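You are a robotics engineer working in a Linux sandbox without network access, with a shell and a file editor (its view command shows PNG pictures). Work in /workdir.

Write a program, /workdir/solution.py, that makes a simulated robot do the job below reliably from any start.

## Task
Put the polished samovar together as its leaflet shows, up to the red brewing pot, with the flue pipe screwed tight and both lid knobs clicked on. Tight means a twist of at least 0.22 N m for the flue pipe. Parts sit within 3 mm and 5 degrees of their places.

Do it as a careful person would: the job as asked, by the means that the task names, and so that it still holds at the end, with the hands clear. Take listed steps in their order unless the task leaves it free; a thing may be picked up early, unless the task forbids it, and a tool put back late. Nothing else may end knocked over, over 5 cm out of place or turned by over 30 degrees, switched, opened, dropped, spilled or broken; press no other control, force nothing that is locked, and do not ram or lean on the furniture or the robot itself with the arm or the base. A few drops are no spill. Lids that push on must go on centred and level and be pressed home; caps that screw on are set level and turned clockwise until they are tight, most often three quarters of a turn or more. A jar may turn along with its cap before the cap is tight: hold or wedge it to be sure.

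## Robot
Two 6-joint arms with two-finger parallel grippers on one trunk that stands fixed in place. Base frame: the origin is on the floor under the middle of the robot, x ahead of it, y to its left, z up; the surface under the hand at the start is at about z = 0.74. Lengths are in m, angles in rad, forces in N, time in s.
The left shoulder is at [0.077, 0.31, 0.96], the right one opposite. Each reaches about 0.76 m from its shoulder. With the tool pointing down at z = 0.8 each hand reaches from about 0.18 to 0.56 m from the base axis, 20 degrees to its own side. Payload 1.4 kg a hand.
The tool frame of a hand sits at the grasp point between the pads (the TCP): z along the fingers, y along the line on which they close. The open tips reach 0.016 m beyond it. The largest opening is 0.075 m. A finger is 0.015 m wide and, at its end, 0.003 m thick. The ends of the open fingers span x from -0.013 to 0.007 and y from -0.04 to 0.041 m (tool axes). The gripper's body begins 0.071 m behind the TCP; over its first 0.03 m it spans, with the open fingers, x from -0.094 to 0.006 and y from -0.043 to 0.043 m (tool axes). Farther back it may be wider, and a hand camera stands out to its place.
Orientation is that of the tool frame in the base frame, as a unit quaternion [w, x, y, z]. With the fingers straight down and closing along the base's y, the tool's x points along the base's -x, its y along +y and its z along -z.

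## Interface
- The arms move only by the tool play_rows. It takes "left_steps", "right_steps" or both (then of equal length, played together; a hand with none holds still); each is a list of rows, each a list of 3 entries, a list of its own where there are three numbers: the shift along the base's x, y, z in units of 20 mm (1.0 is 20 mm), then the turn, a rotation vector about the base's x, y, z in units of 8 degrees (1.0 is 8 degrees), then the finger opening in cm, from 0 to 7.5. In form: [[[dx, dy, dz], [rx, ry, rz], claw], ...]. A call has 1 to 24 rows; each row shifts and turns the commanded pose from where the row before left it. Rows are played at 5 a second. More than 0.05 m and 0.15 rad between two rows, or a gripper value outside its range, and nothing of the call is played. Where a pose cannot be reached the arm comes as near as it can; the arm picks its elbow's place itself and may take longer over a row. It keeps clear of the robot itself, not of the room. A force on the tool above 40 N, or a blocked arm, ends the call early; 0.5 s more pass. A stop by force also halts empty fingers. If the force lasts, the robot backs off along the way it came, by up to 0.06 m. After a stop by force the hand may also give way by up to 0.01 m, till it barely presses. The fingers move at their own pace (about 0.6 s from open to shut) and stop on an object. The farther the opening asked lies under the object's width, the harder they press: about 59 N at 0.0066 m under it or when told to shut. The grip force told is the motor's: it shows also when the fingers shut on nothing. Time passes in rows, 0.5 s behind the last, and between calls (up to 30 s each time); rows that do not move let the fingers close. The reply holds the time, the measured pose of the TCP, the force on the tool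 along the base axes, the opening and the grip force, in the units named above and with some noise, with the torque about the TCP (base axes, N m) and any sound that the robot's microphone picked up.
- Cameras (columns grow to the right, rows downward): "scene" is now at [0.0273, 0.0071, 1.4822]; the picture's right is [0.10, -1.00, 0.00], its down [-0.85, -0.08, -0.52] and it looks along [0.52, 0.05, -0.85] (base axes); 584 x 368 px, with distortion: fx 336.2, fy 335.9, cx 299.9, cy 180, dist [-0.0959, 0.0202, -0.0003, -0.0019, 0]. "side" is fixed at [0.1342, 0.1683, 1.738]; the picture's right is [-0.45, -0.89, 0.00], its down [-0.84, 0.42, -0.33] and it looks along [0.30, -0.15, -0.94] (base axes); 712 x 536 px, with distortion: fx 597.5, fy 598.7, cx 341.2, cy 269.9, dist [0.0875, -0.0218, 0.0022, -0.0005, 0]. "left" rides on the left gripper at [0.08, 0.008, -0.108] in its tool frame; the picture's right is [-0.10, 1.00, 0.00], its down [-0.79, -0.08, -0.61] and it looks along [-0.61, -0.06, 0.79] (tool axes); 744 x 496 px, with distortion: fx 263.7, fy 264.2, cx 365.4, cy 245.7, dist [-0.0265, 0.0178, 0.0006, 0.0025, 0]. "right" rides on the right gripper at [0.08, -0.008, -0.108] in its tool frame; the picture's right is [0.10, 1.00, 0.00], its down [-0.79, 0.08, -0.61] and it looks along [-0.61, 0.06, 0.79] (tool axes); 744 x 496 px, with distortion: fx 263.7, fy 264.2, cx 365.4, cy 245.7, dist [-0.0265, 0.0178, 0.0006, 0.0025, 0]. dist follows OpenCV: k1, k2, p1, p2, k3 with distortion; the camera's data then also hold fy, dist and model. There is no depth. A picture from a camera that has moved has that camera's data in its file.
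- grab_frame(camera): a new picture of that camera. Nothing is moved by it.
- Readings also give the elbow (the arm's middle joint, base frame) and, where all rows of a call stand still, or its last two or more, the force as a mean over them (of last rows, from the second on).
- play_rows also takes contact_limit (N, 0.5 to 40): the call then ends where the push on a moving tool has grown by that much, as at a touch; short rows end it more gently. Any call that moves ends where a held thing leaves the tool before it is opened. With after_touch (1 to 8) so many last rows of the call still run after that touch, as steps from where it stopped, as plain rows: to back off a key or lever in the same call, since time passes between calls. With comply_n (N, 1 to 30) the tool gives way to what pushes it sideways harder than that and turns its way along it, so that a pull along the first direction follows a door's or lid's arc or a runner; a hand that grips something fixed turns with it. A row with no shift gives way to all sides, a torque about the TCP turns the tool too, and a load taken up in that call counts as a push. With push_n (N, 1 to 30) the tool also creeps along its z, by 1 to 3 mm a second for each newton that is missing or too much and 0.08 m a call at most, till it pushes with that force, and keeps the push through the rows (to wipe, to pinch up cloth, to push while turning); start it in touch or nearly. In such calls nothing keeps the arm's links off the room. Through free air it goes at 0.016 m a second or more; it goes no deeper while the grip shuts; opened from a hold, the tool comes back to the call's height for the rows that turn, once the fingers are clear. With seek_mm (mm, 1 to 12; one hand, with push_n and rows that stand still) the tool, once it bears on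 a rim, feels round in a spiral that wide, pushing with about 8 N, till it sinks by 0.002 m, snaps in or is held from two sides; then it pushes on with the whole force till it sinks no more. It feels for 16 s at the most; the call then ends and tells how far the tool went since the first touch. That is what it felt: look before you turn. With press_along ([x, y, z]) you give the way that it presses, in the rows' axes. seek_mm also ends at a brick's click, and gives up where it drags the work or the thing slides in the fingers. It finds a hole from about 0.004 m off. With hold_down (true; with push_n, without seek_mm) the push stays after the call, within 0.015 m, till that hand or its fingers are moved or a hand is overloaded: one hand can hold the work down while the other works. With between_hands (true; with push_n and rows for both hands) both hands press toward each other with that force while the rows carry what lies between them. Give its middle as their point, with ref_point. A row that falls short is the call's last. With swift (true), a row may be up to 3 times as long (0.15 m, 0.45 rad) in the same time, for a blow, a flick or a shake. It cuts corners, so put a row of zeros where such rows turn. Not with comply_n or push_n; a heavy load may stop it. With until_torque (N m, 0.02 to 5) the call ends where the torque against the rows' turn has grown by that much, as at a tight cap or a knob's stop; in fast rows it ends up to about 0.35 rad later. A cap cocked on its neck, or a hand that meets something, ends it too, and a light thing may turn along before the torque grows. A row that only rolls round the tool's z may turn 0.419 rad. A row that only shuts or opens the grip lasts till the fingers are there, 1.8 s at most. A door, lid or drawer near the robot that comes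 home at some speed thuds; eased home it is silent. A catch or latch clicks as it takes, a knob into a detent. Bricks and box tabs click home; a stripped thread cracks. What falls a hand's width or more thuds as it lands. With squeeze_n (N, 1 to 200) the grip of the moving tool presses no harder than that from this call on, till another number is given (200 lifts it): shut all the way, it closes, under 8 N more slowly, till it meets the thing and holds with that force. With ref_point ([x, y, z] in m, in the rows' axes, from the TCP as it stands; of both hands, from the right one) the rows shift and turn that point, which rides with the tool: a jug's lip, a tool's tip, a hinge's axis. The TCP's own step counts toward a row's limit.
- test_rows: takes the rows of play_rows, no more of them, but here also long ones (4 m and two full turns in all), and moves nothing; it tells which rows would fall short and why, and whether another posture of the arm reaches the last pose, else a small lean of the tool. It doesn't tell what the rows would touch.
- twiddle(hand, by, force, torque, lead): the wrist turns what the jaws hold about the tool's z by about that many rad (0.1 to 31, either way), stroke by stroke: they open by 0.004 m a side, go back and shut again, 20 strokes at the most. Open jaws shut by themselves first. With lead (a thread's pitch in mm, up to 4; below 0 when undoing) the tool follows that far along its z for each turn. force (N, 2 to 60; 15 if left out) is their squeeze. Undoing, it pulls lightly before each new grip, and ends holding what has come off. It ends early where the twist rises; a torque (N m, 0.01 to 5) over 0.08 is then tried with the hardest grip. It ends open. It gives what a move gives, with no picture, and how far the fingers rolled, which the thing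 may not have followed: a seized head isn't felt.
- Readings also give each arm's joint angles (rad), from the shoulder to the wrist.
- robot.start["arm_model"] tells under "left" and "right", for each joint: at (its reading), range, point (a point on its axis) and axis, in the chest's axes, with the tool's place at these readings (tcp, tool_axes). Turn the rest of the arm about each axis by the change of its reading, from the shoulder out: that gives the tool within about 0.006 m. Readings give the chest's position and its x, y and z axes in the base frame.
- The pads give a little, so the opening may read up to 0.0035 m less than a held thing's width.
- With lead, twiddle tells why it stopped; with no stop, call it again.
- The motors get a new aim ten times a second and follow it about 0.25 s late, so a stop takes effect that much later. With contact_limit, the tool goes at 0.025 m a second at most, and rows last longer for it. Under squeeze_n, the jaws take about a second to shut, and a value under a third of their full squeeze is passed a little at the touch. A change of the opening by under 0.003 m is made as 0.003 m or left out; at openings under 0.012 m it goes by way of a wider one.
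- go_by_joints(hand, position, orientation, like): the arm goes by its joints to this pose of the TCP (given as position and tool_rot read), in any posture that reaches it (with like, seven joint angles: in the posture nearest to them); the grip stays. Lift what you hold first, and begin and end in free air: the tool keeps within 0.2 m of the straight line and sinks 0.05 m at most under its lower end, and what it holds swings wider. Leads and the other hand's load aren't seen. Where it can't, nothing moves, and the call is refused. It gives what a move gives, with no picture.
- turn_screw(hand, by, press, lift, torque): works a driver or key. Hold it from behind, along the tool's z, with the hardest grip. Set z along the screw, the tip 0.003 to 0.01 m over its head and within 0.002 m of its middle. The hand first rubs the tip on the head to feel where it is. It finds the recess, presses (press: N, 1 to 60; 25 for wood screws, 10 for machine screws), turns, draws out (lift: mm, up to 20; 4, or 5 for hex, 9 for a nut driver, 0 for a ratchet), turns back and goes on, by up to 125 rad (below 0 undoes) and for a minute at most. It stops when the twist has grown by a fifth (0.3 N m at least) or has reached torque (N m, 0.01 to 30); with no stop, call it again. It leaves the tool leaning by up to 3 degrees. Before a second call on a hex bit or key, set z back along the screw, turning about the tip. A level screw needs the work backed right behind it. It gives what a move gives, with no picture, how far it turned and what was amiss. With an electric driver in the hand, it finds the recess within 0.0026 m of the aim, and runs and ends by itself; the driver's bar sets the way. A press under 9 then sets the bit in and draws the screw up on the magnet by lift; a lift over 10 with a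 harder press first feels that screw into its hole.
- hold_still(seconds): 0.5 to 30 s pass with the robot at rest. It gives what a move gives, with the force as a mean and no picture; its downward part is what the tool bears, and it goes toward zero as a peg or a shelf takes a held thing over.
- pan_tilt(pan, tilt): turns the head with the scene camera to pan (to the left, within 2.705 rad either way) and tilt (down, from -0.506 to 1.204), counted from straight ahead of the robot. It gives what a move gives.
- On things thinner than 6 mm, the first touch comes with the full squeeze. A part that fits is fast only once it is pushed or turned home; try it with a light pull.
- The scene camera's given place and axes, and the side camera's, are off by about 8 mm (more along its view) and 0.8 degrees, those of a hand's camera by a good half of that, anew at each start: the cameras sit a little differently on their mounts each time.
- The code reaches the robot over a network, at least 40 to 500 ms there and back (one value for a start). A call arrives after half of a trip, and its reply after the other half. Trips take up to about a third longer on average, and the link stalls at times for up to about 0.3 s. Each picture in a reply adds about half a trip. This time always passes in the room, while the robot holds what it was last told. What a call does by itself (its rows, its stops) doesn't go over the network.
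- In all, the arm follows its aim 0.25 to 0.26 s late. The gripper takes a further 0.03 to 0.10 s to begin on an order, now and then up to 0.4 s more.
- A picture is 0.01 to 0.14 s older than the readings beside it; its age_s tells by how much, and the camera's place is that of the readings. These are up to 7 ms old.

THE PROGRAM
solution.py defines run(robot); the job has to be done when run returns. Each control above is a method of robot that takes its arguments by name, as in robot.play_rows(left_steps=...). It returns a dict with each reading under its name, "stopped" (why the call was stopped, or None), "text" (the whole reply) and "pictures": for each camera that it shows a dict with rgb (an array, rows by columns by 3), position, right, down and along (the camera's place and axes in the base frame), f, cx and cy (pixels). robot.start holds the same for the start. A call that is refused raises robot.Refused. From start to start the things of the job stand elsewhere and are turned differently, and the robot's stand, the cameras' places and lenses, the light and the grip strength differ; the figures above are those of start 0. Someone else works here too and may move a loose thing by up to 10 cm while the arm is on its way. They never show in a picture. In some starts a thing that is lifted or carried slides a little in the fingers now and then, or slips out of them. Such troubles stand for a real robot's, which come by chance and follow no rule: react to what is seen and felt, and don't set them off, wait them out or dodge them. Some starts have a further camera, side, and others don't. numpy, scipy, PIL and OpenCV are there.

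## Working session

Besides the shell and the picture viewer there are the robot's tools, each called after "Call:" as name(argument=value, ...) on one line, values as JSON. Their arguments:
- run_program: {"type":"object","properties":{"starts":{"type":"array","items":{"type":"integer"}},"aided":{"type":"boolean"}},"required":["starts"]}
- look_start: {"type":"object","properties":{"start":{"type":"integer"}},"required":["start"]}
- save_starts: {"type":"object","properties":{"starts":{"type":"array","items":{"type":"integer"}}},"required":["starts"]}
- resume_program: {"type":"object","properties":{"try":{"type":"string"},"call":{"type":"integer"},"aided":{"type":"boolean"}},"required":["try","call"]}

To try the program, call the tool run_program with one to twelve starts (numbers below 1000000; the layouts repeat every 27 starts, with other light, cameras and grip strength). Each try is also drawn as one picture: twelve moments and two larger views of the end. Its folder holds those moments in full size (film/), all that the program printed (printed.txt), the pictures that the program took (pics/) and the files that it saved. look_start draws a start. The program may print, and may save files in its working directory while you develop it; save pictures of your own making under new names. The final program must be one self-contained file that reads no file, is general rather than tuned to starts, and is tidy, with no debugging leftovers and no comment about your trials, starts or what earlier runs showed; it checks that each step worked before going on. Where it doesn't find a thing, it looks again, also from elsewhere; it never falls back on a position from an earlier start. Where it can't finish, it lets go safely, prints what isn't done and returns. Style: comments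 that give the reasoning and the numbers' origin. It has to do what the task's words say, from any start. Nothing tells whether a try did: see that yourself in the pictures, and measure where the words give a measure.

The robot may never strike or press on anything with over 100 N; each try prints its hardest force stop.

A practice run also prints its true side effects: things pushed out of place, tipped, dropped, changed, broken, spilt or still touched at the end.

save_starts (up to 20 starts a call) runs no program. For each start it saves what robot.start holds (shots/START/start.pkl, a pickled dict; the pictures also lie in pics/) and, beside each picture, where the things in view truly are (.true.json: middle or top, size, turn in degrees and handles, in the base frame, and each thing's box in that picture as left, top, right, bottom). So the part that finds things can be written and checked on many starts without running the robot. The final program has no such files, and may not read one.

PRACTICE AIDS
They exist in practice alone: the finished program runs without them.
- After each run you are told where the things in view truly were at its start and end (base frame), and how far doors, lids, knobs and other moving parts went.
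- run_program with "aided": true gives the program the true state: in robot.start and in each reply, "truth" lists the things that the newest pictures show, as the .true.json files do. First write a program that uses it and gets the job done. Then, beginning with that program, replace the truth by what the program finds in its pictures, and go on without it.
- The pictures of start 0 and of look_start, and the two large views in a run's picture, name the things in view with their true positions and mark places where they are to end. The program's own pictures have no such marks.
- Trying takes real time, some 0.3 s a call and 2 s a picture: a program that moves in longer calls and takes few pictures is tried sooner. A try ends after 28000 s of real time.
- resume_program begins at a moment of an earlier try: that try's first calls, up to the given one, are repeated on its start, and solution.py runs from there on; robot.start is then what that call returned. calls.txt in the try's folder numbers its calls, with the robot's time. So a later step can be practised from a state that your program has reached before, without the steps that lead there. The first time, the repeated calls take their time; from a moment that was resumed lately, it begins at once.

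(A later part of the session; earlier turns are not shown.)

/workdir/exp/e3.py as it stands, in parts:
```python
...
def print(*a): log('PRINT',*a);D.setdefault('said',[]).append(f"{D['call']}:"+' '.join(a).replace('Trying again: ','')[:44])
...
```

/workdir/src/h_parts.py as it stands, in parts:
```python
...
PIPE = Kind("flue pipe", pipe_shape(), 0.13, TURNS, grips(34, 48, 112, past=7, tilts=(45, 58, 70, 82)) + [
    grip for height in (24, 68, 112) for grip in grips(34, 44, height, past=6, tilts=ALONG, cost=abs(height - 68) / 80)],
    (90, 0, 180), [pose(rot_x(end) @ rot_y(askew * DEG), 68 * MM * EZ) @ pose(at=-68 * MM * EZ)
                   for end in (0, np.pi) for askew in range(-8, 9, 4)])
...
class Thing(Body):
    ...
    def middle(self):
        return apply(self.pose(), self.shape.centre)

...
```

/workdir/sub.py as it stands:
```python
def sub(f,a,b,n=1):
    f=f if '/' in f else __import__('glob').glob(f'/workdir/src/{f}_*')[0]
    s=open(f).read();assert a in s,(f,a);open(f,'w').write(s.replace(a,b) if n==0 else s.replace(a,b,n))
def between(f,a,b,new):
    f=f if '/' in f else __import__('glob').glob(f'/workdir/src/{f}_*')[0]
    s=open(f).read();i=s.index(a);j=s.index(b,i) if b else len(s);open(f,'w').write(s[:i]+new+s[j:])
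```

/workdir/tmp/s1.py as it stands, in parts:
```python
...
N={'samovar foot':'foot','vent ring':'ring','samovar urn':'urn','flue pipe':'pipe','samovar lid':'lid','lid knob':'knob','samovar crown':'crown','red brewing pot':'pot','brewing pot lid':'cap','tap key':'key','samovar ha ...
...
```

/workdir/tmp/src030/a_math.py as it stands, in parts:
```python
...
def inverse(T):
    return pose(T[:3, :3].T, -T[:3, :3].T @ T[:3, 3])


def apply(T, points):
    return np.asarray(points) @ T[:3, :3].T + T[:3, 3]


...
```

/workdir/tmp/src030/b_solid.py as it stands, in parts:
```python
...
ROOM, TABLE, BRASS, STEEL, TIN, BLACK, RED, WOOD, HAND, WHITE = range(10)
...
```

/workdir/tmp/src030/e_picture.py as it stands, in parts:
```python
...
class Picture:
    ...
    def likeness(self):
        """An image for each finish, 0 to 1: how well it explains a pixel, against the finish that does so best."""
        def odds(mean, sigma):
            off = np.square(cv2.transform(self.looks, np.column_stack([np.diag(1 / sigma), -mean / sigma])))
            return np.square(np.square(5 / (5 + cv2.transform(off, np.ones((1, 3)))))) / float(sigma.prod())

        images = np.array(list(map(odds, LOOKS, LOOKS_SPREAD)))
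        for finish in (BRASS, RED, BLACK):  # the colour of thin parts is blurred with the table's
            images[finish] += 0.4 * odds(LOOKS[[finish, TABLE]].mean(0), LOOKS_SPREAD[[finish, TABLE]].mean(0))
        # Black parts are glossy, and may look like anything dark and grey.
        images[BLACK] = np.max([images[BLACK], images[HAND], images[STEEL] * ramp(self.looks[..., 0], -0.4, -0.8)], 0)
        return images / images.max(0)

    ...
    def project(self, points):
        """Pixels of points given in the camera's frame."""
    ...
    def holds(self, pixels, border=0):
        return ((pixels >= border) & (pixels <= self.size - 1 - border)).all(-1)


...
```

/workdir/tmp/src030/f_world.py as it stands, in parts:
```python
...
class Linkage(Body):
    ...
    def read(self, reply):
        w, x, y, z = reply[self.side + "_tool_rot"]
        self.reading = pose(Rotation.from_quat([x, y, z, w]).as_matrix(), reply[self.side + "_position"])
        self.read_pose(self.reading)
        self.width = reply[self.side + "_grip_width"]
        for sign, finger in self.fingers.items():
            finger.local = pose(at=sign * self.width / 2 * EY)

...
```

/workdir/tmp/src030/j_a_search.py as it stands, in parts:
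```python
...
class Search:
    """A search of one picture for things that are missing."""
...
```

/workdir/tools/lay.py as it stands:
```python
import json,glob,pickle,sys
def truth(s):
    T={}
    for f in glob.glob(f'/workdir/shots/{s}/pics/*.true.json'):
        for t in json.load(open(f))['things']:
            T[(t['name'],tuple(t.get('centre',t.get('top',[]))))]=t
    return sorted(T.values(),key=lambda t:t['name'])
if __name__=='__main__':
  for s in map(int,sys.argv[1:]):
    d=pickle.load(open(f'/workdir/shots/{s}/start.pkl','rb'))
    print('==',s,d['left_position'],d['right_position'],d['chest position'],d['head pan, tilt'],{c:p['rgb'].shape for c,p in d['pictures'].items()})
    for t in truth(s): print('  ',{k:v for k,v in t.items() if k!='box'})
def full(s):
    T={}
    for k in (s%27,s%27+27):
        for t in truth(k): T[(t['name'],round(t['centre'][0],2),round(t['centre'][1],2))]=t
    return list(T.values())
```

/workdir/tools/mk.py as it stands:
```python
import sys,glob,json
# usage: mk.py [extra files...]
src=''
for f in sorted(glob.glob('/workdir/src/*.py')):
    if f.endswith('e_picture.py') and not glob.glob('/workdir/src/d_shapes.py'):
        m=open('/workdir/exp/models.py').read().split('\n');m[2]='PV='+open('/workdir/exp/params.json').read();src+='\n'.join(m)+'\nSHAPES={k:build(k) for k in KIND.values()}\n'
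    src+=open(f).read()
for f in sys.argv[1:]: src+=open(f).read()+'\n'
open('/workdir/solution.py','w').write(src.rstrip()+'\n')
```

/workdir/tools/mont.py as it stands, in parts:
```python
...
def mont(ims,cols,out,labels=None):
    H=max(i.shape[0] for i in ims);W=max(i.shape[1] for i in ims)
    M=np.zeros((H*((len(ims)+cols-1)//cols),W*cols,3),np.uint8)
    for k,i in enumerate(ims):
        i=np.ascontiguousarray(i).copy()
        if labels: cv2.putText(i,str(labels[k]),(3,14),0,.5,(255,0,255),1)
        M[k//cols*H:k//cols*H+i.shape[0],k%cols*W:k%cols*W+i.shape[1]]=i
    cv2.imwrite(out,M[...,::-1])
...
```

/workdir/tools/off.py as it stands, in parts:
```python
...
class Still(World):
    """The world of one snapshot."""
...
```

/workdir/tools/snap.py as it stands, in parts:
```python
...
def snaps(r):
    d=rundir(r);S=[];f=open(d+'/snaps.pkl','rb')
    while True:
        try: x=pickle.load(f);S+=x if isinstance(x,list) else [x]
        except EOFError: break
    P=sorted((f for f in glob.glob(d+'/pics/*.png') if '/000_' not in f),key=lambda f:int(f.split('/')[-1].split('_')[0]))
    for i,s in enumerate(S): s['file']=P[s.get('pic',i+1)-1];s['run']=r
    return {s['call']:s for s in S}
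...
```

```bash
cd /workdir && cat src/j_eyes.py; sed -n '/^def viewpoint/,$p' src/i_space.py
```

```text
# ----------------------------------------------------------------------------
# Looking
# ----------------------------------------------------------------------------

GONE = 0.2  # the quality of fit under which a thing is surely not there


class Eyes:
    def __init__(self, robot, world):
        self.robot, self.world = robot, world
        self.head = Body(world, None, pose())
        self.head_camera = Body(world, self.head, pose(), spread((8, 8, 14), 0.8))
        for arm in world.arms:
            self.see_fingers(arm, Picture(robot.start["pictures"][arm.side], arm.camera))

    def see_fingers(self, arm, picture):
        """The fingers show how the camera sits on its mount."""
        for finger in arm.fingers.values():
            self.world.sight([picture], finger)

    def picture(self, arm=None):
        """A new picture from a hand, or from the head."""
        def grab(name, camera):
            return Picture(self.robot.grab_frame(camera=name)["pictures"][name], camera)

        if not arm:
            picture = grab("scene", self.head_camera)
            self.head.local = picture.told
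            return picture
        # A picture is a little older than the place told with it, so the arm has to be at rest.
        for attempt in range(4):
            if attempt:
                arm.take_in(self.robot.hold_still(seconds=0.5))
            picture = grab(arm.side, arm.camera)
            off = change_between(arm.reading @ arm.mount, picture.told)
            if length(off[:3]) < 2.5 * MM:
                arm.mount = nudged(arm.mount, 0.05 * off)  # single readings are rounded; their mean is not
                break
        arm.read_pose(picture.told @ inverse(arm.mount))
        arm.renew_play()
        if not arm.held:
            self.see_fingers(arm, picture)
        return picture

    def take_stock(self, picture, enough=99, but=(), within=FAR):
        """Places the camera by the things that show best, till `enough` of them fit. Gives up those that
        are not where they were."""
        world, eye, qualities = self.world, picture.camera.pose()[:3, 3], {}
        for thing in sorted(world.things, key=lambda t: length(t.middle() - eye) / np.sqrt(t.shape.radius)):
            # The leaflet's drawings are known too roughly to go by, and so is the pipe till its ends are told apart.
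            rough = thing.kind is LEAFLET or thing.kind is PIPE and not thing.examined
            if (enough and thing.found and thing not in but and not rough
                    and isinstance(thing.root(), Thing) and length(thing.middle() - eye) < within
                    and (quality := world.sight([picture], thing)) is not None):
                qualities[thing] = quality
                enough -= quality > FITS
        for thing in world.things:
            group = thing.group()
            best = max(qualities.get(each, 0) for each in group)
            if (thing.found and not (thing.seat and thing.parent) and best < FITS and group[0] in qualities
                    and world.in_plain_view(picture, group[0])
                    and (self.track([picture], group[0], thing) or 0) < FITS and best < GONE):
                thing.set_found(False, maybe_hidden=True)

    def glance(self):
        """Takes stock from the head. Its view is always the same, so its errors would add up in the filter."""
        before = self.world.state()
        self.take_stock(self.picture())
        self.world.restore(before)

    def track(self, pictures, seen, moved):
        """Fits the thing `seen`, allowing that `moved` has been pushed a little or has slid in the fingers."""
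        def guess():
            if isinstance(moved.parent, Linkage):
                self.world.loosen(moved, spread((3, 0.7, 5), (2, 5, 2)), moved.parent.pose() @ pose(at=PAD))
            elif moved.parent:
                self.world.loosen(moved, spread(3, 5))
            else:
                self.world.loosen(moved, spread((5, 5, 0.1), (0.1, 0.1, 8)), pose(at=moved.pose()[:3, 3]))
            return 0.12 if isinstance(moved.parent, Thing) else 0.05  # by so much it has to fit better
        return self.world.sight(pictures, seen, [lambda: 0, guess])

    def views(self, arms, but):
        """New pictures from these hands, each placed by two things other than those in `but`."""
        pictures = [self.picture(arm) for arm in arms]
        for picture in pictures:
            self.take_stock(picture, 2, but)
        return pictures

    def look(self, arms, thing, under=None):
        """Fits `thing`, and the part `under` it, to new pictures from these hands. Gives them, and the thing's quality."""
        pictures = self.views(arms, but=[thing, under])
        if under:
            self.track(pictures, under, under.root())
        return pictures, self.track(pictures, thing.group()[0], thing)

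    def check(self, arms, thing, under=None):
        """Looks, and gives `thing` up if it is not there."""
        pictures, quality = self.look(arms, thing, under)
        if quality is not None and quality < CHANCE:
            thing.set_found(False, maybe_hidden=isinstance(thing.parent, Thing))
            raise Setback(f"{thing} is not where it should be")
        return pictures

    def search(self, arm=None):
        """Takes a picture, and looks in it for all that is missing."""
        self.take_stock(picture := self.picture(arm))
        for thing in self.world.things:
            if thing.maybe_hidden:
                thing.set_found(True)
                if not (self.world.in_plain_view(picture, largest := thing.group()[0])
                        and (self.world.sight([picture], largest) or 0) > FITS):
                    thing.set_found(False, maybe_hidden=True)
        if not arm:
            self.world.sight([picture], self.world.trunk)
        search = Search(self.world, picture)
        for thing in self.world.things:
            if not thing.found and (thing.parent is None or thing.parent.found):
                search.find(thing)
        return search


class Poll:
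    """Tells which way round a thing lies. Each of `turns`, a change of its pose, is tried in each
    view, and the evidence adds up. `lead` is by how many edge points the best is ahead."""

    def __init__(self, thing, turns):
        self.thing, self.world, self.turns = thing, thing.world, np.array(turns)
        self.votes, self.lead = np.zeros(len(turns)), 0.0

    def guess(self, by):
        self.world.turn(self.thing, by)
        if self.thing.kind.fold < TURNS:
            self.world.loosen(self.thing, spread(0.5, (0, 0, 8)))
        elif len(self.turns) > 1:  # a fit with its ends mixed up has left it some millimetres off
            self.world.loosen(self.thing, spread((4.5, 4.5, 1), (1.5, 1.5, 5)), pose(at=self.thing.middle()))
        return 0

    def count(self, pictures, to_beat=0.0):
        """Whether the thing fits these pictures in some way. Takes the best way, if its lead is over `to_beat`."""
        seen = self.thing.group()[0]
        trials = [trial for by in self.turns for trial in self.world.trials(pictures, seen, [lambda: self.guess(by)])]
        if len(trials) < len(self.turns) or max(trial.quality for trial in trials) < FITS:
            return False
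        self.votes += [trial.evidence for trial in trials]
        best = self.votes.argmax()
        same, near = seen.kind.alike(trials[best].pose), (14 if seen.kind.fold < TURNS else 45) * DEG
        rivals = [all(length(change_between(T, trial.pose)[3:]) > near for T in same) for trial in trials]
        self.lead = self.votes[best] - self.votes[rivals].max(initial=0)
        if self.lead > to_beat and trials[best].quality > FITS:
            self.world.restore(trials[best].state)
            self.turns = inverse(self.turns[best]) @ self.turns
        return True


def viewpoint(arms, thing, T, slant, unlike=(), blocking=(), lowest=0):
    """The arm and the tool's pose that best show `thing` at T: from `slant` rad off its axis, and from another
    side than the cameras at the places `unlike`. The arm keeps off the placed shapes `blocking` and above `lowest`."""
    middle, options = apply(T, thing.shape.centre), []
    costs, rots = map(np.array, zip(*STANCES))
    for azimuth, elevation in itertools.product(range(0, 360, 18), (24, 36, 50, 66)):
        way = rot_z(azimuth * DEG) @ rot_y(-elevation * DEG) @ EX
        cost = (((np.arccos(abs(way @ T[:3, 2])) - slant) / (22 * DEG)) ** 2
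                + sum(4 * max(way @ unit(place - middle), 0) ** 2 for place in unlike))
        for arm, distance in itertools.product(arms, (0.19, 0.24, 0.3, 0.37)):
            eye = middle + (distance + 0.4 * thing.shape.radius) * way
            facing = rot_z(bearing(eye - shoulder(arm.side))) @ rots
            right, down, ahead = (-way @ facing @ arm.mount[:3, :3]).T
            # The lower part of the picture shows the hand itself.
            for k in np.flatnonzero((np.abs(right) < 0.9 * ahead) & (np.abs(down + 0.2 * ahead) < 0.42 * ahead)):
                options.append((cost + distance / 0.1 + costs[k], arm, facing[k], eye))

    marks = apply(T, thing.shape.coarse_skin[::len(thing.shape.coarse_skin) // 50 + 1])
    placed = [(other.shape, other.pose()) for other in thing.world.things if other.found and other is not thing]
    placed += [(TRUNK, thing.world.trunk.pose()), *blocking]
    clouds = [apply(T, thing.shape.skin), *swollen(blocking, 10 * MM)]
    spaces = {arm: Space(arm, also=clouds, other_arm=False) for arm in arms}
    best = np.inf, None, None
    for cost, arm, rot, eye in sorted(options, key=lambda option: option[0]):
        if cost > best[0] - 0.3:
            break
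        q = arm.posture(tool := pose(rot, eye - rot @ arm.mount[:3, 3]))
        if slack(q) > REACH_SLACK and tool[2, 3] > lowest and spaces[arm].gaps(q, arm.opening, 36 * MM).min() > 35 * MM:
            hidden = cast(eye, unit(marks - eye), placed + arm.shapes(q, stalk=False))[0] < length(marks - eye) - 3 * MM
            seen = apply(inverse(tool @ arm.mount), marks)
            cut_off = (np.abs(seen[:, :2]) > seen[:, 2:] * [1.25, 0.83]).any()  # a little inside the picture's edges
            cost += 5 * hidden.mean() + 3 * cut_off + ramp(q[2], 1.1, 0.6)
            best = min(best, (cost, arm, tool), key=lambda option: option[0])
    return best[1:]
```

```bash
cd /workdir && export OMP_NUM_THREADS=1 && python tools/mk.py exp/dev.py exp/e3.py && cat > tmp/k46.py <<'EOF'
import sys;sys.path.insert(0,'/workdir/tools')
exec(open('/workdir/tools/off.py').read())
S=snaps('031.75');ims=[];N=[]
for c,F in S.items():
    if c not in (4,6,9,17,24,45,32,52): continue
    w=Still(F);w.heading=0
    for t in w.things: t.first_place=t.middle()
    t=Thing(w,PIPE);s=Search(w,w.pic)
    tp=np.array([.601,.197,.757]);px=w.pic.project(apply(inverse(F['cam']),tp))
    if not w.pic.holds(px): continue
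    x,y=px.astype(int)
    for im in (w.pic.rgb, np.dstack([w.pic.likeness[STEEL]*255,w.pic.likeness[STEEL]*s.unexplained*255,s.unexplained*100])):
        im=np.pad(im.astype(np.uint8),((80,80),(80,80),(0,0)));ims.append(cv2.resize(np.ascontiguousarray(im[y:y+160,x:x+160]),(320,320)));N.append(str(c))
mont(ims,4,'/workdir/tmp/a.png',N)
EOF
python tmp/k46.py; grep -n "^PIPE" -A6 src/h_parts.py src/d_shapes.py | head -40
```

```text
src/h_parts.py:40:PIPE_END = Grip(0, 34, 56, 112)
src/h_parts.py-41-KNOB_SIDES = grips(18, 30, 3.5) + grips(18, 30, 13, past=5, tilts=ALONG, cost=2)
src/h_parts.py-42-KEY_BOW = [  # by its faces, or by its edges
src/h_parts.py-43-    *(grip for askew in (0, -15, 15, -30, 30) for grip in grips(4.5, 34, 28, sides=ACROSS, askew=askew)),
src/h_parts.py-44-    *grips(31.4, 48, 27, sides=(6, 18), cost=1), *grips(31.4, 48, 27, sides=(5, 7, 17, 19), cost=3)]
src/h_parts.py-45-
src/h_parts.py-46-
--
src/h_parts.py:92:PIPE = Kind("flue pipe", pipe_shape(), 0.13, TURNS, grips(34, 48, 112, past=7, tilts=(45, 58, 70, 82)) + [
src/h_parts.py-93-    grip for height in (24, 68, 112) for grip in grips(34, 44, height, past=6, tilts=ALONG, cost=abs(height - 68) / 80)],
src/h_parts.py-94-    (90, 0, 180), [pose(rot_x(end) @ rot_y(askew * DEG), 68 * MM * EZ) @ pose(at=-68 * MM * EZ)
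src/h_parts.py-95-                   for end in (0, np.pi) for askew in range(-8, 9, 4)])
src/h_parts.py-96-HANDLE = Kind("handle", handle_shape(), 0.01, TURNS, [  # by its middle, or by the ends of its pins
src/h_parts.py-97-    *grips(17, 26, 0, past=6, tilts=ALONG),
src/h_parts.py-98-    *(Grip(0, 54, 66, -6.5, axes=rot_x(way * np.pi / 2), cost=1.5) for way in (-1, 1))], (90,))
```

View /workdir/tmp/a.png

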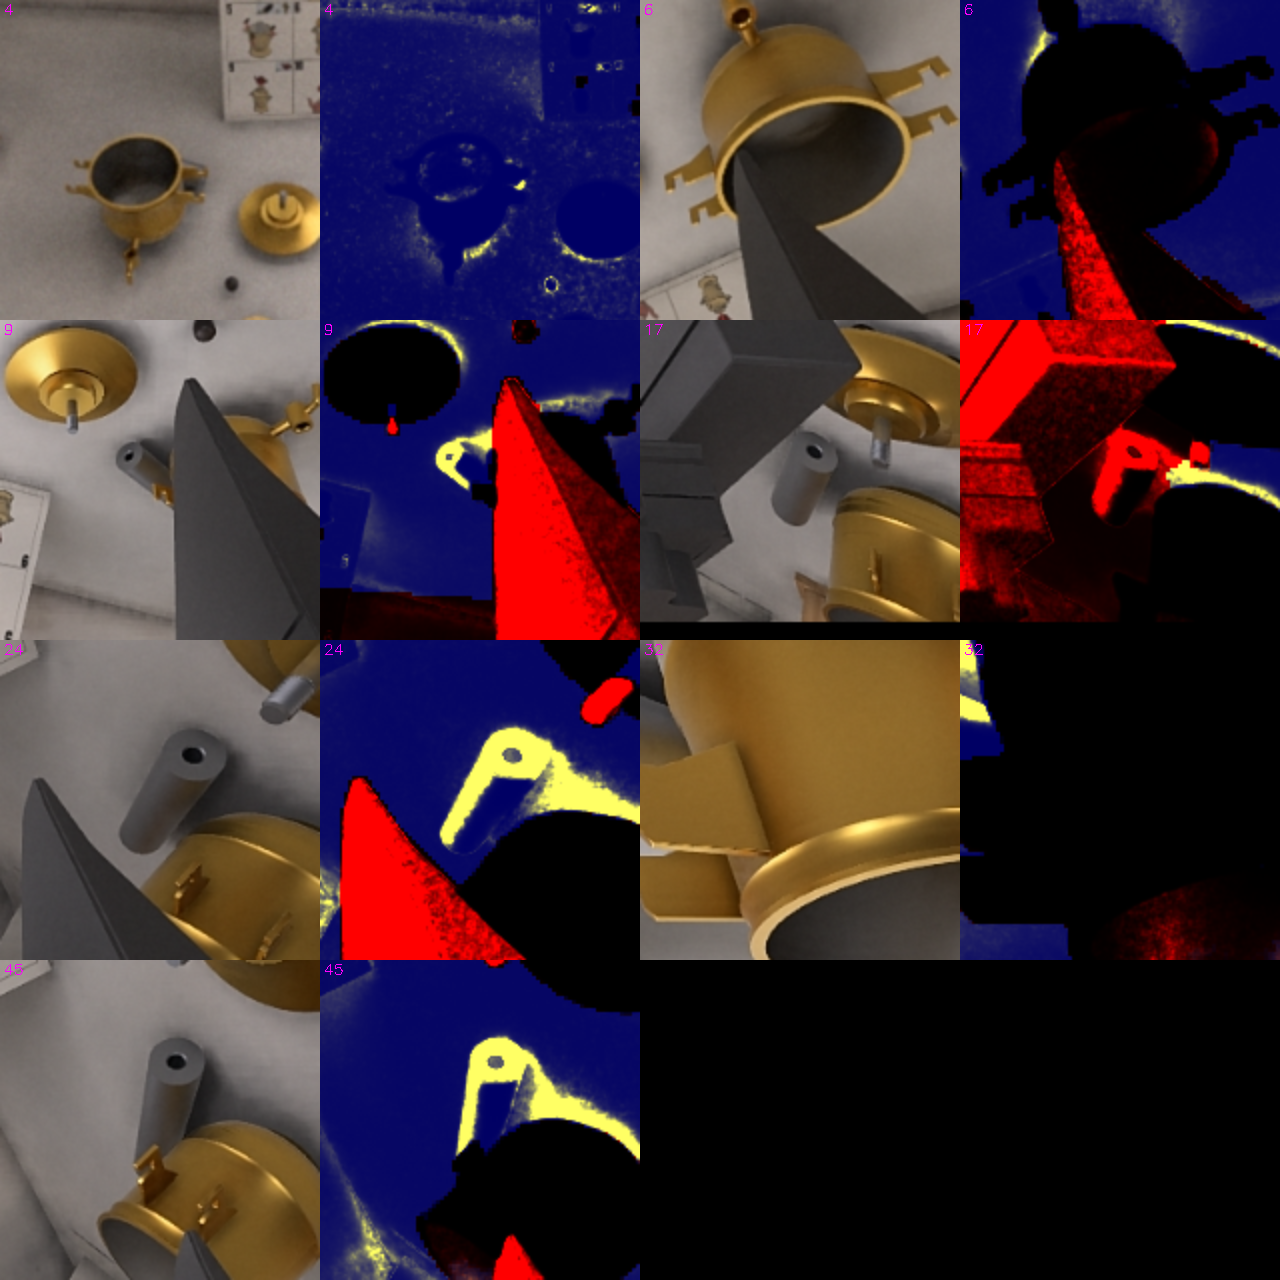

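```bash
cd /workdir && cat src/m_job.py
```

```text
# ----------------------------------------------------------------------------
# The job
# ----------------------------------------------------------------------------

class Seat:
    """Where a part belongs (mm), in the frame of the part `on` that centres it. They meet `entry` mm above
    that, and the part stands `proud` till it is fastened."""

    def __init__(self, kind, on, at, entry, proud=0, rot=np.eye(3), grips=None):
        self.kind, self.on, self.rot, self.grips = kind, on, rot, grips
        self.at, self.entry, self.proud = np.array(at) * MM, entry * MM, proud * MM


SEATS = [  # in the leaflet's order
    Seat(RING, FOOT, (0, 0, 30), 10),
    Seat(URN, FOOT, (0, 0, 47), 18),
    Seat(PIPE, FOOT, (0, 0, 58), 14, proud=8, grips=[PIPE_END]),
    Seat(HANDLE, URN, (81, 0, 89.8), 11, rot=rot_x(np.pi / 2)),
    Seat(HANDLE, URN, (-81, 0, 89.8), 11, rot=rot_x(np.pi / 2)),
    Seat(KEY, URN, (0, -86, 27.2), 19),
    Seat(LID, PIPE, (0, 0, 95), 32),
    Seat(KNOB, LID, (44, 0, 13), 8.5, proud=1.5, grips=KNOB_SIDES),
    Seat(KNOB, LID, (-44, 0, 13), 8.5, proud=1.5, grips=KNOB_SIDES),
    Seat(CROWN, PIPE, (0, 0, 121), 15),
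    Seat(POT, CROWN, (0, 0, 22), 7),
    Seat(CAP, POT, (0, 0, 51), 7),
]


class Job(Survey):
    def __init__(self, robot):
        super().__init__(robot)
        self.loose = [thing for thing in self.world.things if thing.kind.kg]
        self.site = None
        self.ghost = []  # clouds of points where the samovar is going to stand

    def on_table(self, margin, nearest):
        """Spots that are `margin` inside the table's edges, and at least `nearest` ahead of the robot."""
        return GRID[np.all([GRID @ out < edge - margin for out, edge in self.world.table_edges], 0) & (GRID[..., 0] >= nearest)]

    def free_places(self, thing, rests):
        """Poses on the table, tilted by `rests`, in which `thing` has room: a list for each spot, the handiest first."""
        others = [other.skin() for other in self.world.things if other is not thing]
        taken = cKDTree(thinned(np.vstack(others + self.world.clutter + self.ghost)[:, :2], 5 * MM))
        lies = [thing.kind.on_table(pose(rot_x(rest * DEG))) for rest in rests]
        radius = max(length(apply(T, thing.shape.coarse_skin)[:, :2]).max() for T in lies)
        grid = self.on_table(0.7 * radius + 15 * MM, 0.26)
        room = taken.query(grid)[0]
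        # An arm works best about 0.33 m from its shoulder.
        reach = np.min([length(grid - shoulder(side)[:2]) for side in SIDES], 0)
        merit = np.where(room > 25 * MM, np.minimum(room, radius + 0.06) - 2 * np.square(reach - 0.33), -FAR)
        while merit.max() > -FAR:
            spot = np.r_[grid[merit.argmax()], 0]
            merit[length(grid - spot[:2]) < 0.05] = -FAR
            poses = [turned(pose(at=spot), steps) @ T for T in lies for steps in range(0, TURNS, 2)]
            yield [each for each in poses if taken.query(apply(each, thing.shape.coarse_skin)[:, :2])[0].min() > 14 * MM]

    def shift(self, thing, move):
        """Carries out a move that ends on the table."""
        self.pick(thing, move)
        self.lower(move.arm, lambda: move.goal)
        self.leave(move.arm)

    def stopover(self, planner, onward, as_it_is=False):
        """The best move to a free place, counting the cost `onward(pose)` of going on from there."""
        thing, best, spots = planner.thing, Move(), 0
        picks, rests, tilt = planner.picks(), thing.kind.rests, angle_between(thing.pose()[:3, 2], EZ) / DEG
        if abs(tilt - rests[0]) < 20 and thing.parent not in self.arms:
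            rests = rests[:1]
        # What lies on its head is laid over as far as a hand can lean, and falls the rest of the way.
        rests = [tilt] if as_it_is else [rest if abs(tilt - rest) < 105 else tilt - 76 for rest in rests if rest < tilt + 105]
        for poses in self.free_places(thing, rests) if picks else ():
            for T in poses:
                move = planner.best(picks, [T] if T[2, 2] > 0.9 else thing.kind.alike(T))
                if move.cost < best.cost and (cost := move.cost + onward(move.goal)) < best.cost:
                    best = dataclasses.replace(move, cost=cost)
            spots += bool(best)
            if best.cost < picks[0].cost + 3 * spots:
                break
        return best

    def free_hands(self, but=None):
        for arm in self.arms:
            if arm.held and arm.held is not but:
                self.set_aside(arm.held)

    def holder_places(self):
        """The poses to which the holder may be slid: well within 5 cm and 30 degrees of where it was found."""
        middle = pose(at=self.the(HOLDER).middle())
        return [shifted(middle, 36 * MM * way[:3, 0]) @ pose(rot_z(turn * DEG)) @ inverse(middle) @ self.the(HOLDER).pose()
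                for way in spins(360, 30) for turn in (-18, 0, 18)]

    def slide_holder(self, thing):
        """Slides the holder, to bring `thing` on it within reach, or else to clear the way to `thing`."""
        holder, planner = self.the(HOLDER), Planner(thing, but=self.world.things)
        load = [each for each in holder.group() if each is not thing]
        others = [each for each in self.world.things if not each.rides_on(holder)]

        def start(T):
            return T @ thing.local if thing.parent is holder else thing.pose()

        def met(T):
            return [other for other in others if holder.shape.distance(apply(inverse(T), other.skin()), 12 * MM).min() < 12 * MM]

        def cost(T):
            moved = [apply(T @ inverse(holder.pose()), each.skin()) for each in load]
            return Planner(thing, but=[holder, *self.loose], also=moved).pick_cost(start(T)) + len(met(T))

        places = [T for T in self.holder_places if planner.picks(start(T))
                  and all(other in self.loose and other is not thing for other in met(T))]
        if not places or cost(goal := min(places, key=cost)) == np.inf and thing in others:
            raise Setback(f"no hand can get at {thing}")
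        for other in met(goal):
            self.set_aside(other, 1)
        move = self.prepare(holder, [goal])
        self.grasp(holder, move)
        move.arm.glide(goal @ inverse(holder.local), pace=3 * MM)
        self.leave(move.arm)

    def make_way(self, thing, depth):
        """Sets aside a part that keeps the hands from `thing`."""
        near = sorted((other for other in self.loose if other is not thing),
                      key=lambda other: length(other.middle() - thing.middle()))[:5]
        for group in (group for count in (1, 2) for group in itertools.combinations(near, count)):
            if depth < 2 and Planner(thing, but=group).picks():
                return self.set_aside(group[0], depth + 1)
        if depth or thing.kind is HOLDER:
            raise Setback(f"no hand can get at {thing}")
        self.slide_holder(thing)

    def set_aside(self, thing, depth=0):
        self.free_hands(but=thing)
        for _ in range(2):
            if not Planner(thing).picks():
                self.make_way(thing, depth)
        move = (self.stopover(Planner(thing), Planner(thing, also=self.ghost).pick_cost)
                or self.stopover(Planner(thing), lambda T: 0, as_it_is=True))
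        if not move:
            raise Setback(f"there is no room to set {thing} aside")
        self.shift(thing, move)

    def prepare(self, thing, goals, rise=HOVER, grips=None):
        """A move that takes `thing` to one of `goals`, with one of `grips`. If there is none, makes one
        possible: by setting the thing down elsewhere to grip it anew, or by clearing away what is in the way."""
        def direct(start=None):
            return planner.best(planner.picks(start, grips), goals, rise)

        self.free_hands(but=thing)
        for _ in range(4):
            planner = Planner(thing)
            if not planner.picks():
                self.make_way(thing, 0)
            elif move := direct():
                return move
            elif thing not in self.loose:
                break
            elif move := self.stopover(planner, lambda T: direct(T).cost):
                self.shift(thing, move)
            else:
                self.set_aside(thing)
        raise Setback(f"no hand can take {thing} to its place")

    def choose_site(self):
        """The urn's pose over the table: with its tap to the robot, in reach of both arms, and where
        the fewest parts have to make way."""
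        def in_the_way(site):
            outline = cKDTree(apply(site, URN.shape.coarse_skin)[:, :2])
            near = [thing for thing in self.loose if thing.kind not in (FOOT, RING, URN)
                    and outline.query(thing.middle()[:2])[0] < 40 * MM]
            return len({*near, *self.lying_on(site)})

        def nearer_shoulder(point):
            return min(map(shoulder, SIDES), key=lambda each: length(point - each))[:2]

        # The foot's pads lie 46 mm from its middle. To screw the pipe, a hand has to point straight
        # down at z = 0.93, which it can up to 0.42 m from its shoulder.
        spots = self.on_table(56 * MM, 0.32)
        reach = length(spots - nearer_shoulder(self.the(PIPE).middle() + 0.1 * EY))
        costs = np.square((spots - [0.34, 0.03]) / [0.06, 0.07]).sum(1) + 300 * np.maximum(reach - 0.4, 0)
        facing = nearer_shoulder(self.the(HOLDER).middle())
        sites = [(costs[k], pose(rot_z(bearing(facing - spots[k]) + np.pi / 2), (*spots[k], TABLE_Z))) for k in costs.argsort()[:450:3]]
        return min(sites, key=lambda site: site[0] + in_the_way(site[1]))[1]

    def lying_on(self, site):
        return [thing for thing in self.loose if thing.kind is not FOOT
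                and length(apply(thing.pose(), thing.shape.coarse_skin)[:, :2] - site[:2, 3]).min() < 74 * MM]

    def place_foot(self):
        foot, self.ghost = self.the(FOOT), []
        self.free_hands(but=foot)
        self.site = site = self.choose_site()
        self.ghost = [apply(site, kind.shape.skin + height * MM * EZ) for kind, height in ((URN, 47), (POT, 201))]
        for thing in self.lying_on(site):
            self.set_aside(thing)
        self.shift(foot, self.prepare(foot, FOOT.alike(site)))
        self.loose.remove(foot)

    def clear_round_site(self):
        """Sets aside the parts that the hands could hardly get at once the urn stands."""
        for thing in self.loose:
            if thing.kind is not URN and length(thing.middle() - self.the(FOOT).middle()) < 0.2:
                now, later = (Planner(thing, but=self.loose, also=also).picks() for also in ((), self.ghost))
                if now and (len(later) < len(now) / 6 or later[0].cost > now[0].cost + 2):
                    self.set_aside(thing)

    def stand_ready(self, thing, seat):
        """Stands `thing` upright where a hand can take it to its seat with the grip that this needs."""
        def ready(start=None):
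            return planner.best(planner.picks(start, seat.grips), thing.kind.alike(self.pose_of(seat)), seat.entry + 20 * MM)

        for _ in range(3):
            planner = Planner(thing)
            if ready():
                return
            good = (poses for poses in self.free_places(thing, [0]) if poses and ready(poses[0]))
            self.shift(thing, self.prepare(thing, sum(itertools.islice(good, 3), [])))
            self.examine(thing)
        raise Setback(f"{thing} does not stay upright")

    def pose_of(self, seat):
        """The urn is turned to suit the foot's six pads, and every later part to suit the urn."""
        yaw = bearing(self.the(URN).pose()[:, 0])
        if seat.kind in (RING, URN):
            yaw = bearing(self.site[:, 0])
            yaw += wrap(bearing(self.the(FOOT).pose()[:, 0]) - yaw, np.pi / 3)
        at = apply(self.the(seat.on).pose(), seat.at)
        if seat.kind in (POT, CAP):  # half way back to the samovar's axis, or errors would add up along the stack
            at[:2] = (at + self.the(PIPE).middle())[:2] / 2
        return pose(rot_z(yaw) @ seat.rot, at)

    def nearest_fit(self, thing, seat):
        return min(thing.kind.alike(self.pose_of(seat)), key=lambda T: length(change_between(T, thing.pose())))

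    def sits(self, thing, seat):
        """Whether it is well within the 3 mm and 5 degrees asked for."""
        off = change_between(self.nearest_fit(thing, seat), thing.pose())
        # These are centred and level once they are down, though a gleaming rim may make them look tilted.
        if thing.kind in (RING, CROWN, CAP) and off[2] < 0.4 * MM:
            return length(off[:3]) < 4.5 * MM
        turn = off[3:5] if thing.kind.fold == TURNS else off[3:]
        return length(off[:3]) < 2.4 * MM and length(turn) < 3.7 * DEG

    def bring(self, thing, seat):
        """Puts `thing` into its seat, and keeps hold of it."""
        kind, self.world.heard = thing.kind, ""
        if kind is URN:
            self.clear_round_site()
        if kind is PIPE:
            self.stand_ready(thing, seat)
        turns = kind.alike(pose())
        if kind is KEY and not any(pick.grip in KEY_BOW for pick in Planner(thing, but=self.loose).picks()):
            turns = spins(360, 15)  # it has fallen over: it goes in at any angle, and is turned at the next attempt
        move = self.prepare(thing, self.pose_of(seat) @ turns, seat.entry + 20 * MM, seat.grips)
        turn = min(turns, key=lambda T: np.abs(self.pose_of(seat) @ T - move.goal).sum())
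        self.pick(thing, move)
        self.lower(move.arm, lambda: self.pose_of(seat) @ turn, self.the(seat.on), seat.entry, seat.proud)
        thing.seat = seat

    def fit(self, seat):
        under = self.the(seat.on)
        thing = min((thing for thing in self.loose if thing.kind is seat.kind),
                    key=lambda thing: (thing.parent not in self.arms, length(thing.middle() - self.pose_of(seat)[:3, 3])))
        if not thing.seat:
            self.bring(thing, seat)
        elif picks := Planner(thing).picks(grips=seat.grips):
            self.grasp(thing, picks[0])
        else:
            raise Setback(f"no hand can get at {thing} in its seat")
        arm, fast = thing.parent, thing.kind is PIPE
        if thing.kind is PIPE:
            self.screw_tight(arm, lambda: self.pose_of(seat), under)
            # The last turn may have taken the foot along, with the urn or without it.
            self.world.loosen(under, spread((6, 6, 0), 0))
            self.world.loosen(self.the(URN), spread(0, (0, 0, 8)))
            Poll(under, spins(115, 6, first=-66)).count([self.eyes.picture(each) for each in self.busy])
        if thing.kind is KNOB:
            fast = self.click_on(arm)
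        self.leave(arm, under, fast)
        if not fast and not self.sits(thing, seat):
            thing.seat = None
            raise Setback(f"{thing} does not sit right")
        # Now its seat tells its height and tilt better than the pictures do.
        self.world.loosen(thing, spread(0.7, 1))
        self.world.insist(under, thing, self.nearest_fit(thing, seat),
                          spread((0.4 if fast else 1.5,) * 2 + (0.3,), (0.3, 0.3, 999)), pose(at=thing.middle()))
        self.loose.remove(thing)

    def look_in_seat(self, seat, picture, thing):
        """A part that is not on the table may have fallen into its seat."""
        if seat and not thing.found and thing.kind is seat.kind:
            under, before = self.the(seat.on), self.world.state()
            self.world.reset(thing, under, inverse(under.pose()) @ shifted(self.pose_of(seat), seat.proud / 2 * EZ), spread(3, 5))
            if not Poll(thing, thing.mix_ups()).count([picture]):
                return self.world.restore(before)
            thing.set_found(True)
            thing.seat = seat if seat.proud else None

    def back_off(self):
        """Gets the hand clear after a setback. It keeps what it carries, but lifts nothing that may be fastened."""
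        for arm in self.busy[:1]:
            arm.balked.append(arm.pose())
            with contextlib.suppress(Setback):
                arm.send([arm.command])  # fingers that are empty now shut
            if arm.has_dropped():
                arm.held.set_found(False)
                self.let_go(arm, None)
            elif arm.held and (arm.held.seat or arm.held.kind is HOLDER):
                self.let_go(arm, arm.held.seat and self.the(arm.held.seat.on))
            elif not arm.held and arm.grip:
                arm.set_opening(arm.grip.opening)
            with contextlib.suppress(Setback):
                self.park(self.other(arm))
            if arm.pose()[2, 3] < 1.03:
                self.rise(arm, 60 * MM)

    def persist(self, seat=None):
        """Does one step of the leaflet, as often as it takes. The first step, without a seat, is the foot's."""
        for attempt in range(8):
            try:
                if attempt:
                    self.back_off()
                if attempt or seat:
                    self.eyes.glance()
                if self.missing():
                    self.find_all(functools.partial(self.look_in_seat, seat))
                for thing in sorted(self.loose, key=lambda thing: thing.middle()[1]):
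                    if not thing.examined:
                        if thing.parent in self.arms:
                            self.set_aside(thing)
                        self.examine(thing)
                return self.fit(seat) if seat else self.place_foot()
            except Setback as setback:
                print(f"Trying again: {setback}")
        raise Stuck("too many setbacks")

    def withdraw(self):
        """Sets down what is held, and parks the arms."""
        self.ghost = []
        for attempt in range(5):
            with contextlib.suppress(Setback):
                if attempt or self.loose:
                    self.back_off()
                self.free_hands()
                for arm in self.busy[::-1] + self.arms:
                    self.park(arm)
                return


def run(robot):
    job = Job(robot)
    try:
        for seat in [None, *SEATS]:
            job.persist(seat)
    except Stuck as reason:
        print(f"Giving up: {reason}. Not fitted: {', '.join(map(str, job.loose))}.")
    job.withdraw()
```

```bash
cd /workdir && export OMP_NUM_THREADS=1 && cat > tmp/k47.py <<'EOF'
import sys;sys.path.insert(0,'/workdir/tools')
exec(open('/workdir/tools/off.py').read())
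S=snaps('031.75');ims=[];N=[]
for c,F in S.items():
    if c not in (24,45): continue
    w=Still(F)
    tp=np.array([.601,.197,.757]);px=w.pic.project(apply(inverse(F['cam']),tp))
    x,y=px.astype(int)
    for dx in range(-22,30,4): print(c,dx,['%.2f'%v for v in w.pic.looks[y,x+dx]],w.pic.likeness[:,y,x+dx].argmax(),'%.2f'%w.pic.likeness[STEEL,y,x+dx])
EOF
python tmp/k47.py; cat tools/fs.py
```

```text
24 -22 ['-0.09', '0.01', '-0.00'] 1 0.03
24 -18 ['-0.16', '-0.00', '0.00'] 1 0.05
24 -14 ['-0.27', '0.00', '-0.02'] 1 0.15
24 -10 ['-0.53', '-0.01', '-0.02'] 3 1.00
24 -6 ['-0.57', '-0.02', '-0.00'] 3 1.00
24 -2 ['-0.66', '-0.01', '0.02'] 5 0.70
24 2 ['-0.78', '0.04', '0.05'] 5 0.03
24 6 ['-0.91', '0.11', '0.11'] 4 0.00
24 10 ['-0.98', '0.16', '0.12'] 7 0.00
24 14 ['-1.02', '0.14', '0.10'] 4 0.00
24 18 ['-1.17', '0.06', '0.06'] 5 0.01
24 22 ['-1.45', '-0.02', '0.01'] 5 0.25
24 26 ['-1.29', '0.00', '-0.01'] 5 0.36
45 -22 ['-0.04', '0.01', '0.00'] 1 0.03
45 -18 ['-0.07', '-0.00', '0.01'] 1 0.03
45 -14 ['-0.11', '0.00', '0.00'] 1 0.03
45 -10 ['-0.44', '-0.01', '0.00'] 1 0.38
45 -6 ['-0.56', '-0.02', '0.00'] 3 1.00
45 -2 ['-0.70', '0.00', '0.03'] 5 0.19
45 2 ['-0.85', '0.09', '0.07'] 4 0.01
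45 6 ['-0.95', '0.13', '0.11'] 4 0.00
45 10 ['-1.08', '0.13', '0.08'] 4 0.00
45 14 ['-1.51', '0.02', '0.03'] 5 0.06
45 18 ['-1.51', '-0.01', '-0.02'] 5 0.32
45 22 ['-1.33', '0.03', '-0.01'] 5 0.19
45 26 ['-0.99', '0.02', '0.03'] 5 0.13
"""Finder test on first scene pictures: fs.py "016" [starts]"""
import sys;sys.path.insert(0,'/workdir/tools')
exec(open('/workdir/tools/off.py').read())
np.set_printoptions(precision=1,suppress=True)
def survey(f,start,verbose=()):
    w=World();pic=Picture(picdata(f));pic.camera=Body(w,None,pic.told,spread((8,8,14),.8))
    for kind in (LEAFLET, LID, FOOT, URN, POT, HOLDER, CROWN, RING, PIPE, CAP, KEY, KNOB, KNOB): Thing(w,kind)
    s=Search(w,pic);truth=lay.full(start%27);out=[]
    for t in w.things:
        if nm(t) in verbose:
            for sc,ps in s.spots(t): print('   spot',nm(t),'%.2f'%sc,ps[0][:3,3]*1e3)
        m=sorted((round(x[0],2) for x in s.finds(t)),reverse=True);s.find(t)
        e=min((length((t.middle()-u['centre'])[:2]) for u in truth if KIND.get(u['name'])==nm(t)),default=0)
        out.append(f"{nm(t)[:4]}{'' if t.found and e<.055 else '!!!'} {','.join(map(str,m[:3]))}")
    q=w.sight([pic],w.trunk)
    print(start,' '.join(o for o in out if '!' in o or verbose),'head %.1f leaf %.1f'%(w.heading/DEG,bearing(w.things[0].pose()[:,0])/DEG),'trunk %.2f'%q,change_between(pose(),w.trunk.pose())/spread(1,1),flush=True);return w,pic,s
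if __name__=='__main__':
    for n,f in scene_files(sys.argv[1]).items():
        if len(sys.argv)<3 or n in eval(sys.argv[2]): survey(f,n,sys.argv[3:])
```

```bash
cd /workdir && export OMP_NUM_THREADS=1 && cp -r src tmp/src031 && python - <<'EOF'
from sub import *
sub('e','''        # Black parts are glossy''','''        mirrored = odds(np.array([-0.9, 0.1, 0.085]), np.array([0.3, 0.06, 0.045]))  # brass, as steel reflects it
        # Black parts are glossy''')
sub('e','''        return images / images.max(0)''','''        images[STEEL] += mirrored
        return images / images.max(0)''')
EOF
python tools/mk.py exp/dev.py exp/e3.py; timeout 300 python tmp/k45.py 2>&1 | cut -c1-260; head -12 tools/snap.py
```

```text
17 right px [540.3 425.5] [('0.78', array([ 952.9, -300.6])), ('0.72', array([ 586.8, -495.7])), ('0.65', array([ 946.2, -345. ])), ('0.28', array([525.2, 132.2])), ('0.54', array([ 627.6, -514.3])), ('0.47', array([439., 232.]))]
   finds [('1.28 q0.25', array([ 954.9, -300.2])), ('1.24 q0.38', array([440.2, 225.1])), ('1.14 q0.25', array([ 947.3, -347. ])), ('1.07 q0.17', array([ 587.6, -500. ])), ('1.00 q0.23', array([ 623.6, -507.7]))]
20 left px [396.  282.5] [('0.60', array([224.5, 247. ])), ('0.86', array([ 192.7, -137.1])), ('0.24', array([464.7, 249.6])), ('0.89', array([ 255.2, -426.6])), ('0.15', array([474.9, 560. ])), ('0.42', array([244.1, 168.7])), ('0.12', array([951.1, 730.6])),
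   finds [('1.23 q0.27', array([ 250.2, -253.2])), ('1.20 q0.16', array([ 254.8, -423.8])), ('1.04 q0.22', array([227.3, 242.8])), ('1.04 q0.09', array([ 187.1, -118.7])), ('0.80 q0.19', array([247.6, 172.3]))]
24 right px [497.5 233.4] [('0.48', array([529.4, 147.4])), ('0.71', array([599.5, 199. ])), ('0.31', array([483.6, 164.6]))]
   finds [('2.28 q0.78', array([600.2, 196.4])), ('1.30 q0.41', array([531.7, 152.6]))]
28 left px [303.3 389.6] [('0.83', array([205.1,  70.7])), ('0.89', array([ 595.8, -448.9])), ('0.92', array([ 526.4, -448.1])), ('0.14', array([476.5, 570.2])), ('0.87', array([212.6, -68.5])), ('0.09', array([758. , 800.9])), ('0.18', array([118.1, 462.1])),
   finds [('2.40 q0.74', array([ 525.8, -443.4])), ('2.36 q0.74', array([ 595. , -444.4])), ('1.35 q0.24', array([206.7, -69.9])), ('1.18 q0.18', array([203.9,  67.6]))]
32 right px [179.8  96. ] [('0.35', array([950.7, 191.7])), ('0.51', array([551.9, 140.6])), ('0.13', array([468.9, 567.3])), ('0.13', array([970.6, 776.6])), ('0.09', array([ 453.3, 1036.3])), ('0.13', array([967.5, 778.9])), ('0.09', array([659.9, 664.4]))]
   finds [('1.00 q0.25', array([548.7, 143.7]))]
37 right px [375.6 398. ] [('0.70', array([ 944.9, -313.9]))]
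   finds [('1.43 q0.37', array([ 944.6, -313.9]))]
41 left px [394.3 281.7] [('0.67', array([223.7, 240.9])), ('0.89', array([ 192.5, -121.6])), ('0.24', array([464.1, 248.7])), ('0.64', array([230. , 369.8])), ('0.88', array([ 257. , -425.4])), ('0.15', array([476. , 558.2])), ('0.37', array([255.6, 118.8])),
   finds [('1.37 q0.25', array([ 252. , -431.9])), ('1.10 q0.10', array([ 189.5, -105.5])), ('1.07 q0.10', array([ 205.7, -146. ])), ('1.04 q0.20', array([230.9, 371.8])), ('1.02 q0.17', array([226.5, 243.8]))]
45 right px [421.6 167.8] [('0.49', array([525.9, 147.5])), ('0.59', array([263.2, 233.1])), ('0.46', array([999.3, 292.4])), ('0.69', array([599.1, 200.2])), ('0.35', array([500.8, 158.2])), ('0.10', array([971.2, 803. ])), ('0.47', array([995.6, 289.8]))]
   finds [('2.32 q0.82', array([599.2, 195.4])), ('1.53 q0.47', array([265.6, 230.6])), ('1.27 q0.39', array([528.2, 154.8])), ('0.77 q0.16', array([1014.5,  302.2])), ('0.73 q0.13', array([1000.6,  293.1]))]
49 left px [302.9 389.4] [('0.84', array([206.1,  63.1])), ('0.92', array([ 617.1, -447.8])), ('0.92', array([ 526.3, -448.1])), ('0.14', array([476.6, 570.2])), ('0.88', array([219.7, -71.4])), ('0.09', array([758.2, 800.9])), ('0.18', array([118.3, 461.1])),
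   finds [('2.42 q0.75', array([ 617.9, -444.5])), ('2.33 q0.71', array([ 522. , -441.3])), ('1.37 q0.24', array([208.9, -56.9])), ('1.16 q0.16', array([203.6,  66.9]))]
"""Offline access to a dev run's looks."""
import sys,os,glob,json,pickle,time
os.environ['OMP_NUM_THREADS']=os.environ['OPENBLAS_NUM_THREADS']='1'
sys.path.insert(0,'/workdir/tools')
from mont import *
for f in sorted(glob.glob('/workdir/src/*.py')): exec(compile(open(f).read(),f,'exec'))
np.set_printoptions(precision=1,suppress=True,linewidth=170)
SH={k:globals()[k.upper()].shape for k in 'foot ring urn pipe lid knob crown pot cap key handle holder leaflet'.split()}
def rundir(r):
    r=str(r).split('.');return glob.glob(f'/workdir/runs/{int(r[0]):03d}_start'+(r[1] if r[1:] else '*'))[0]
def picdata(f):
    d=json.load(open(f[:-3]+'json'));d['rgb']=cv2.imread(f)[...,::-1].copy();return d
```

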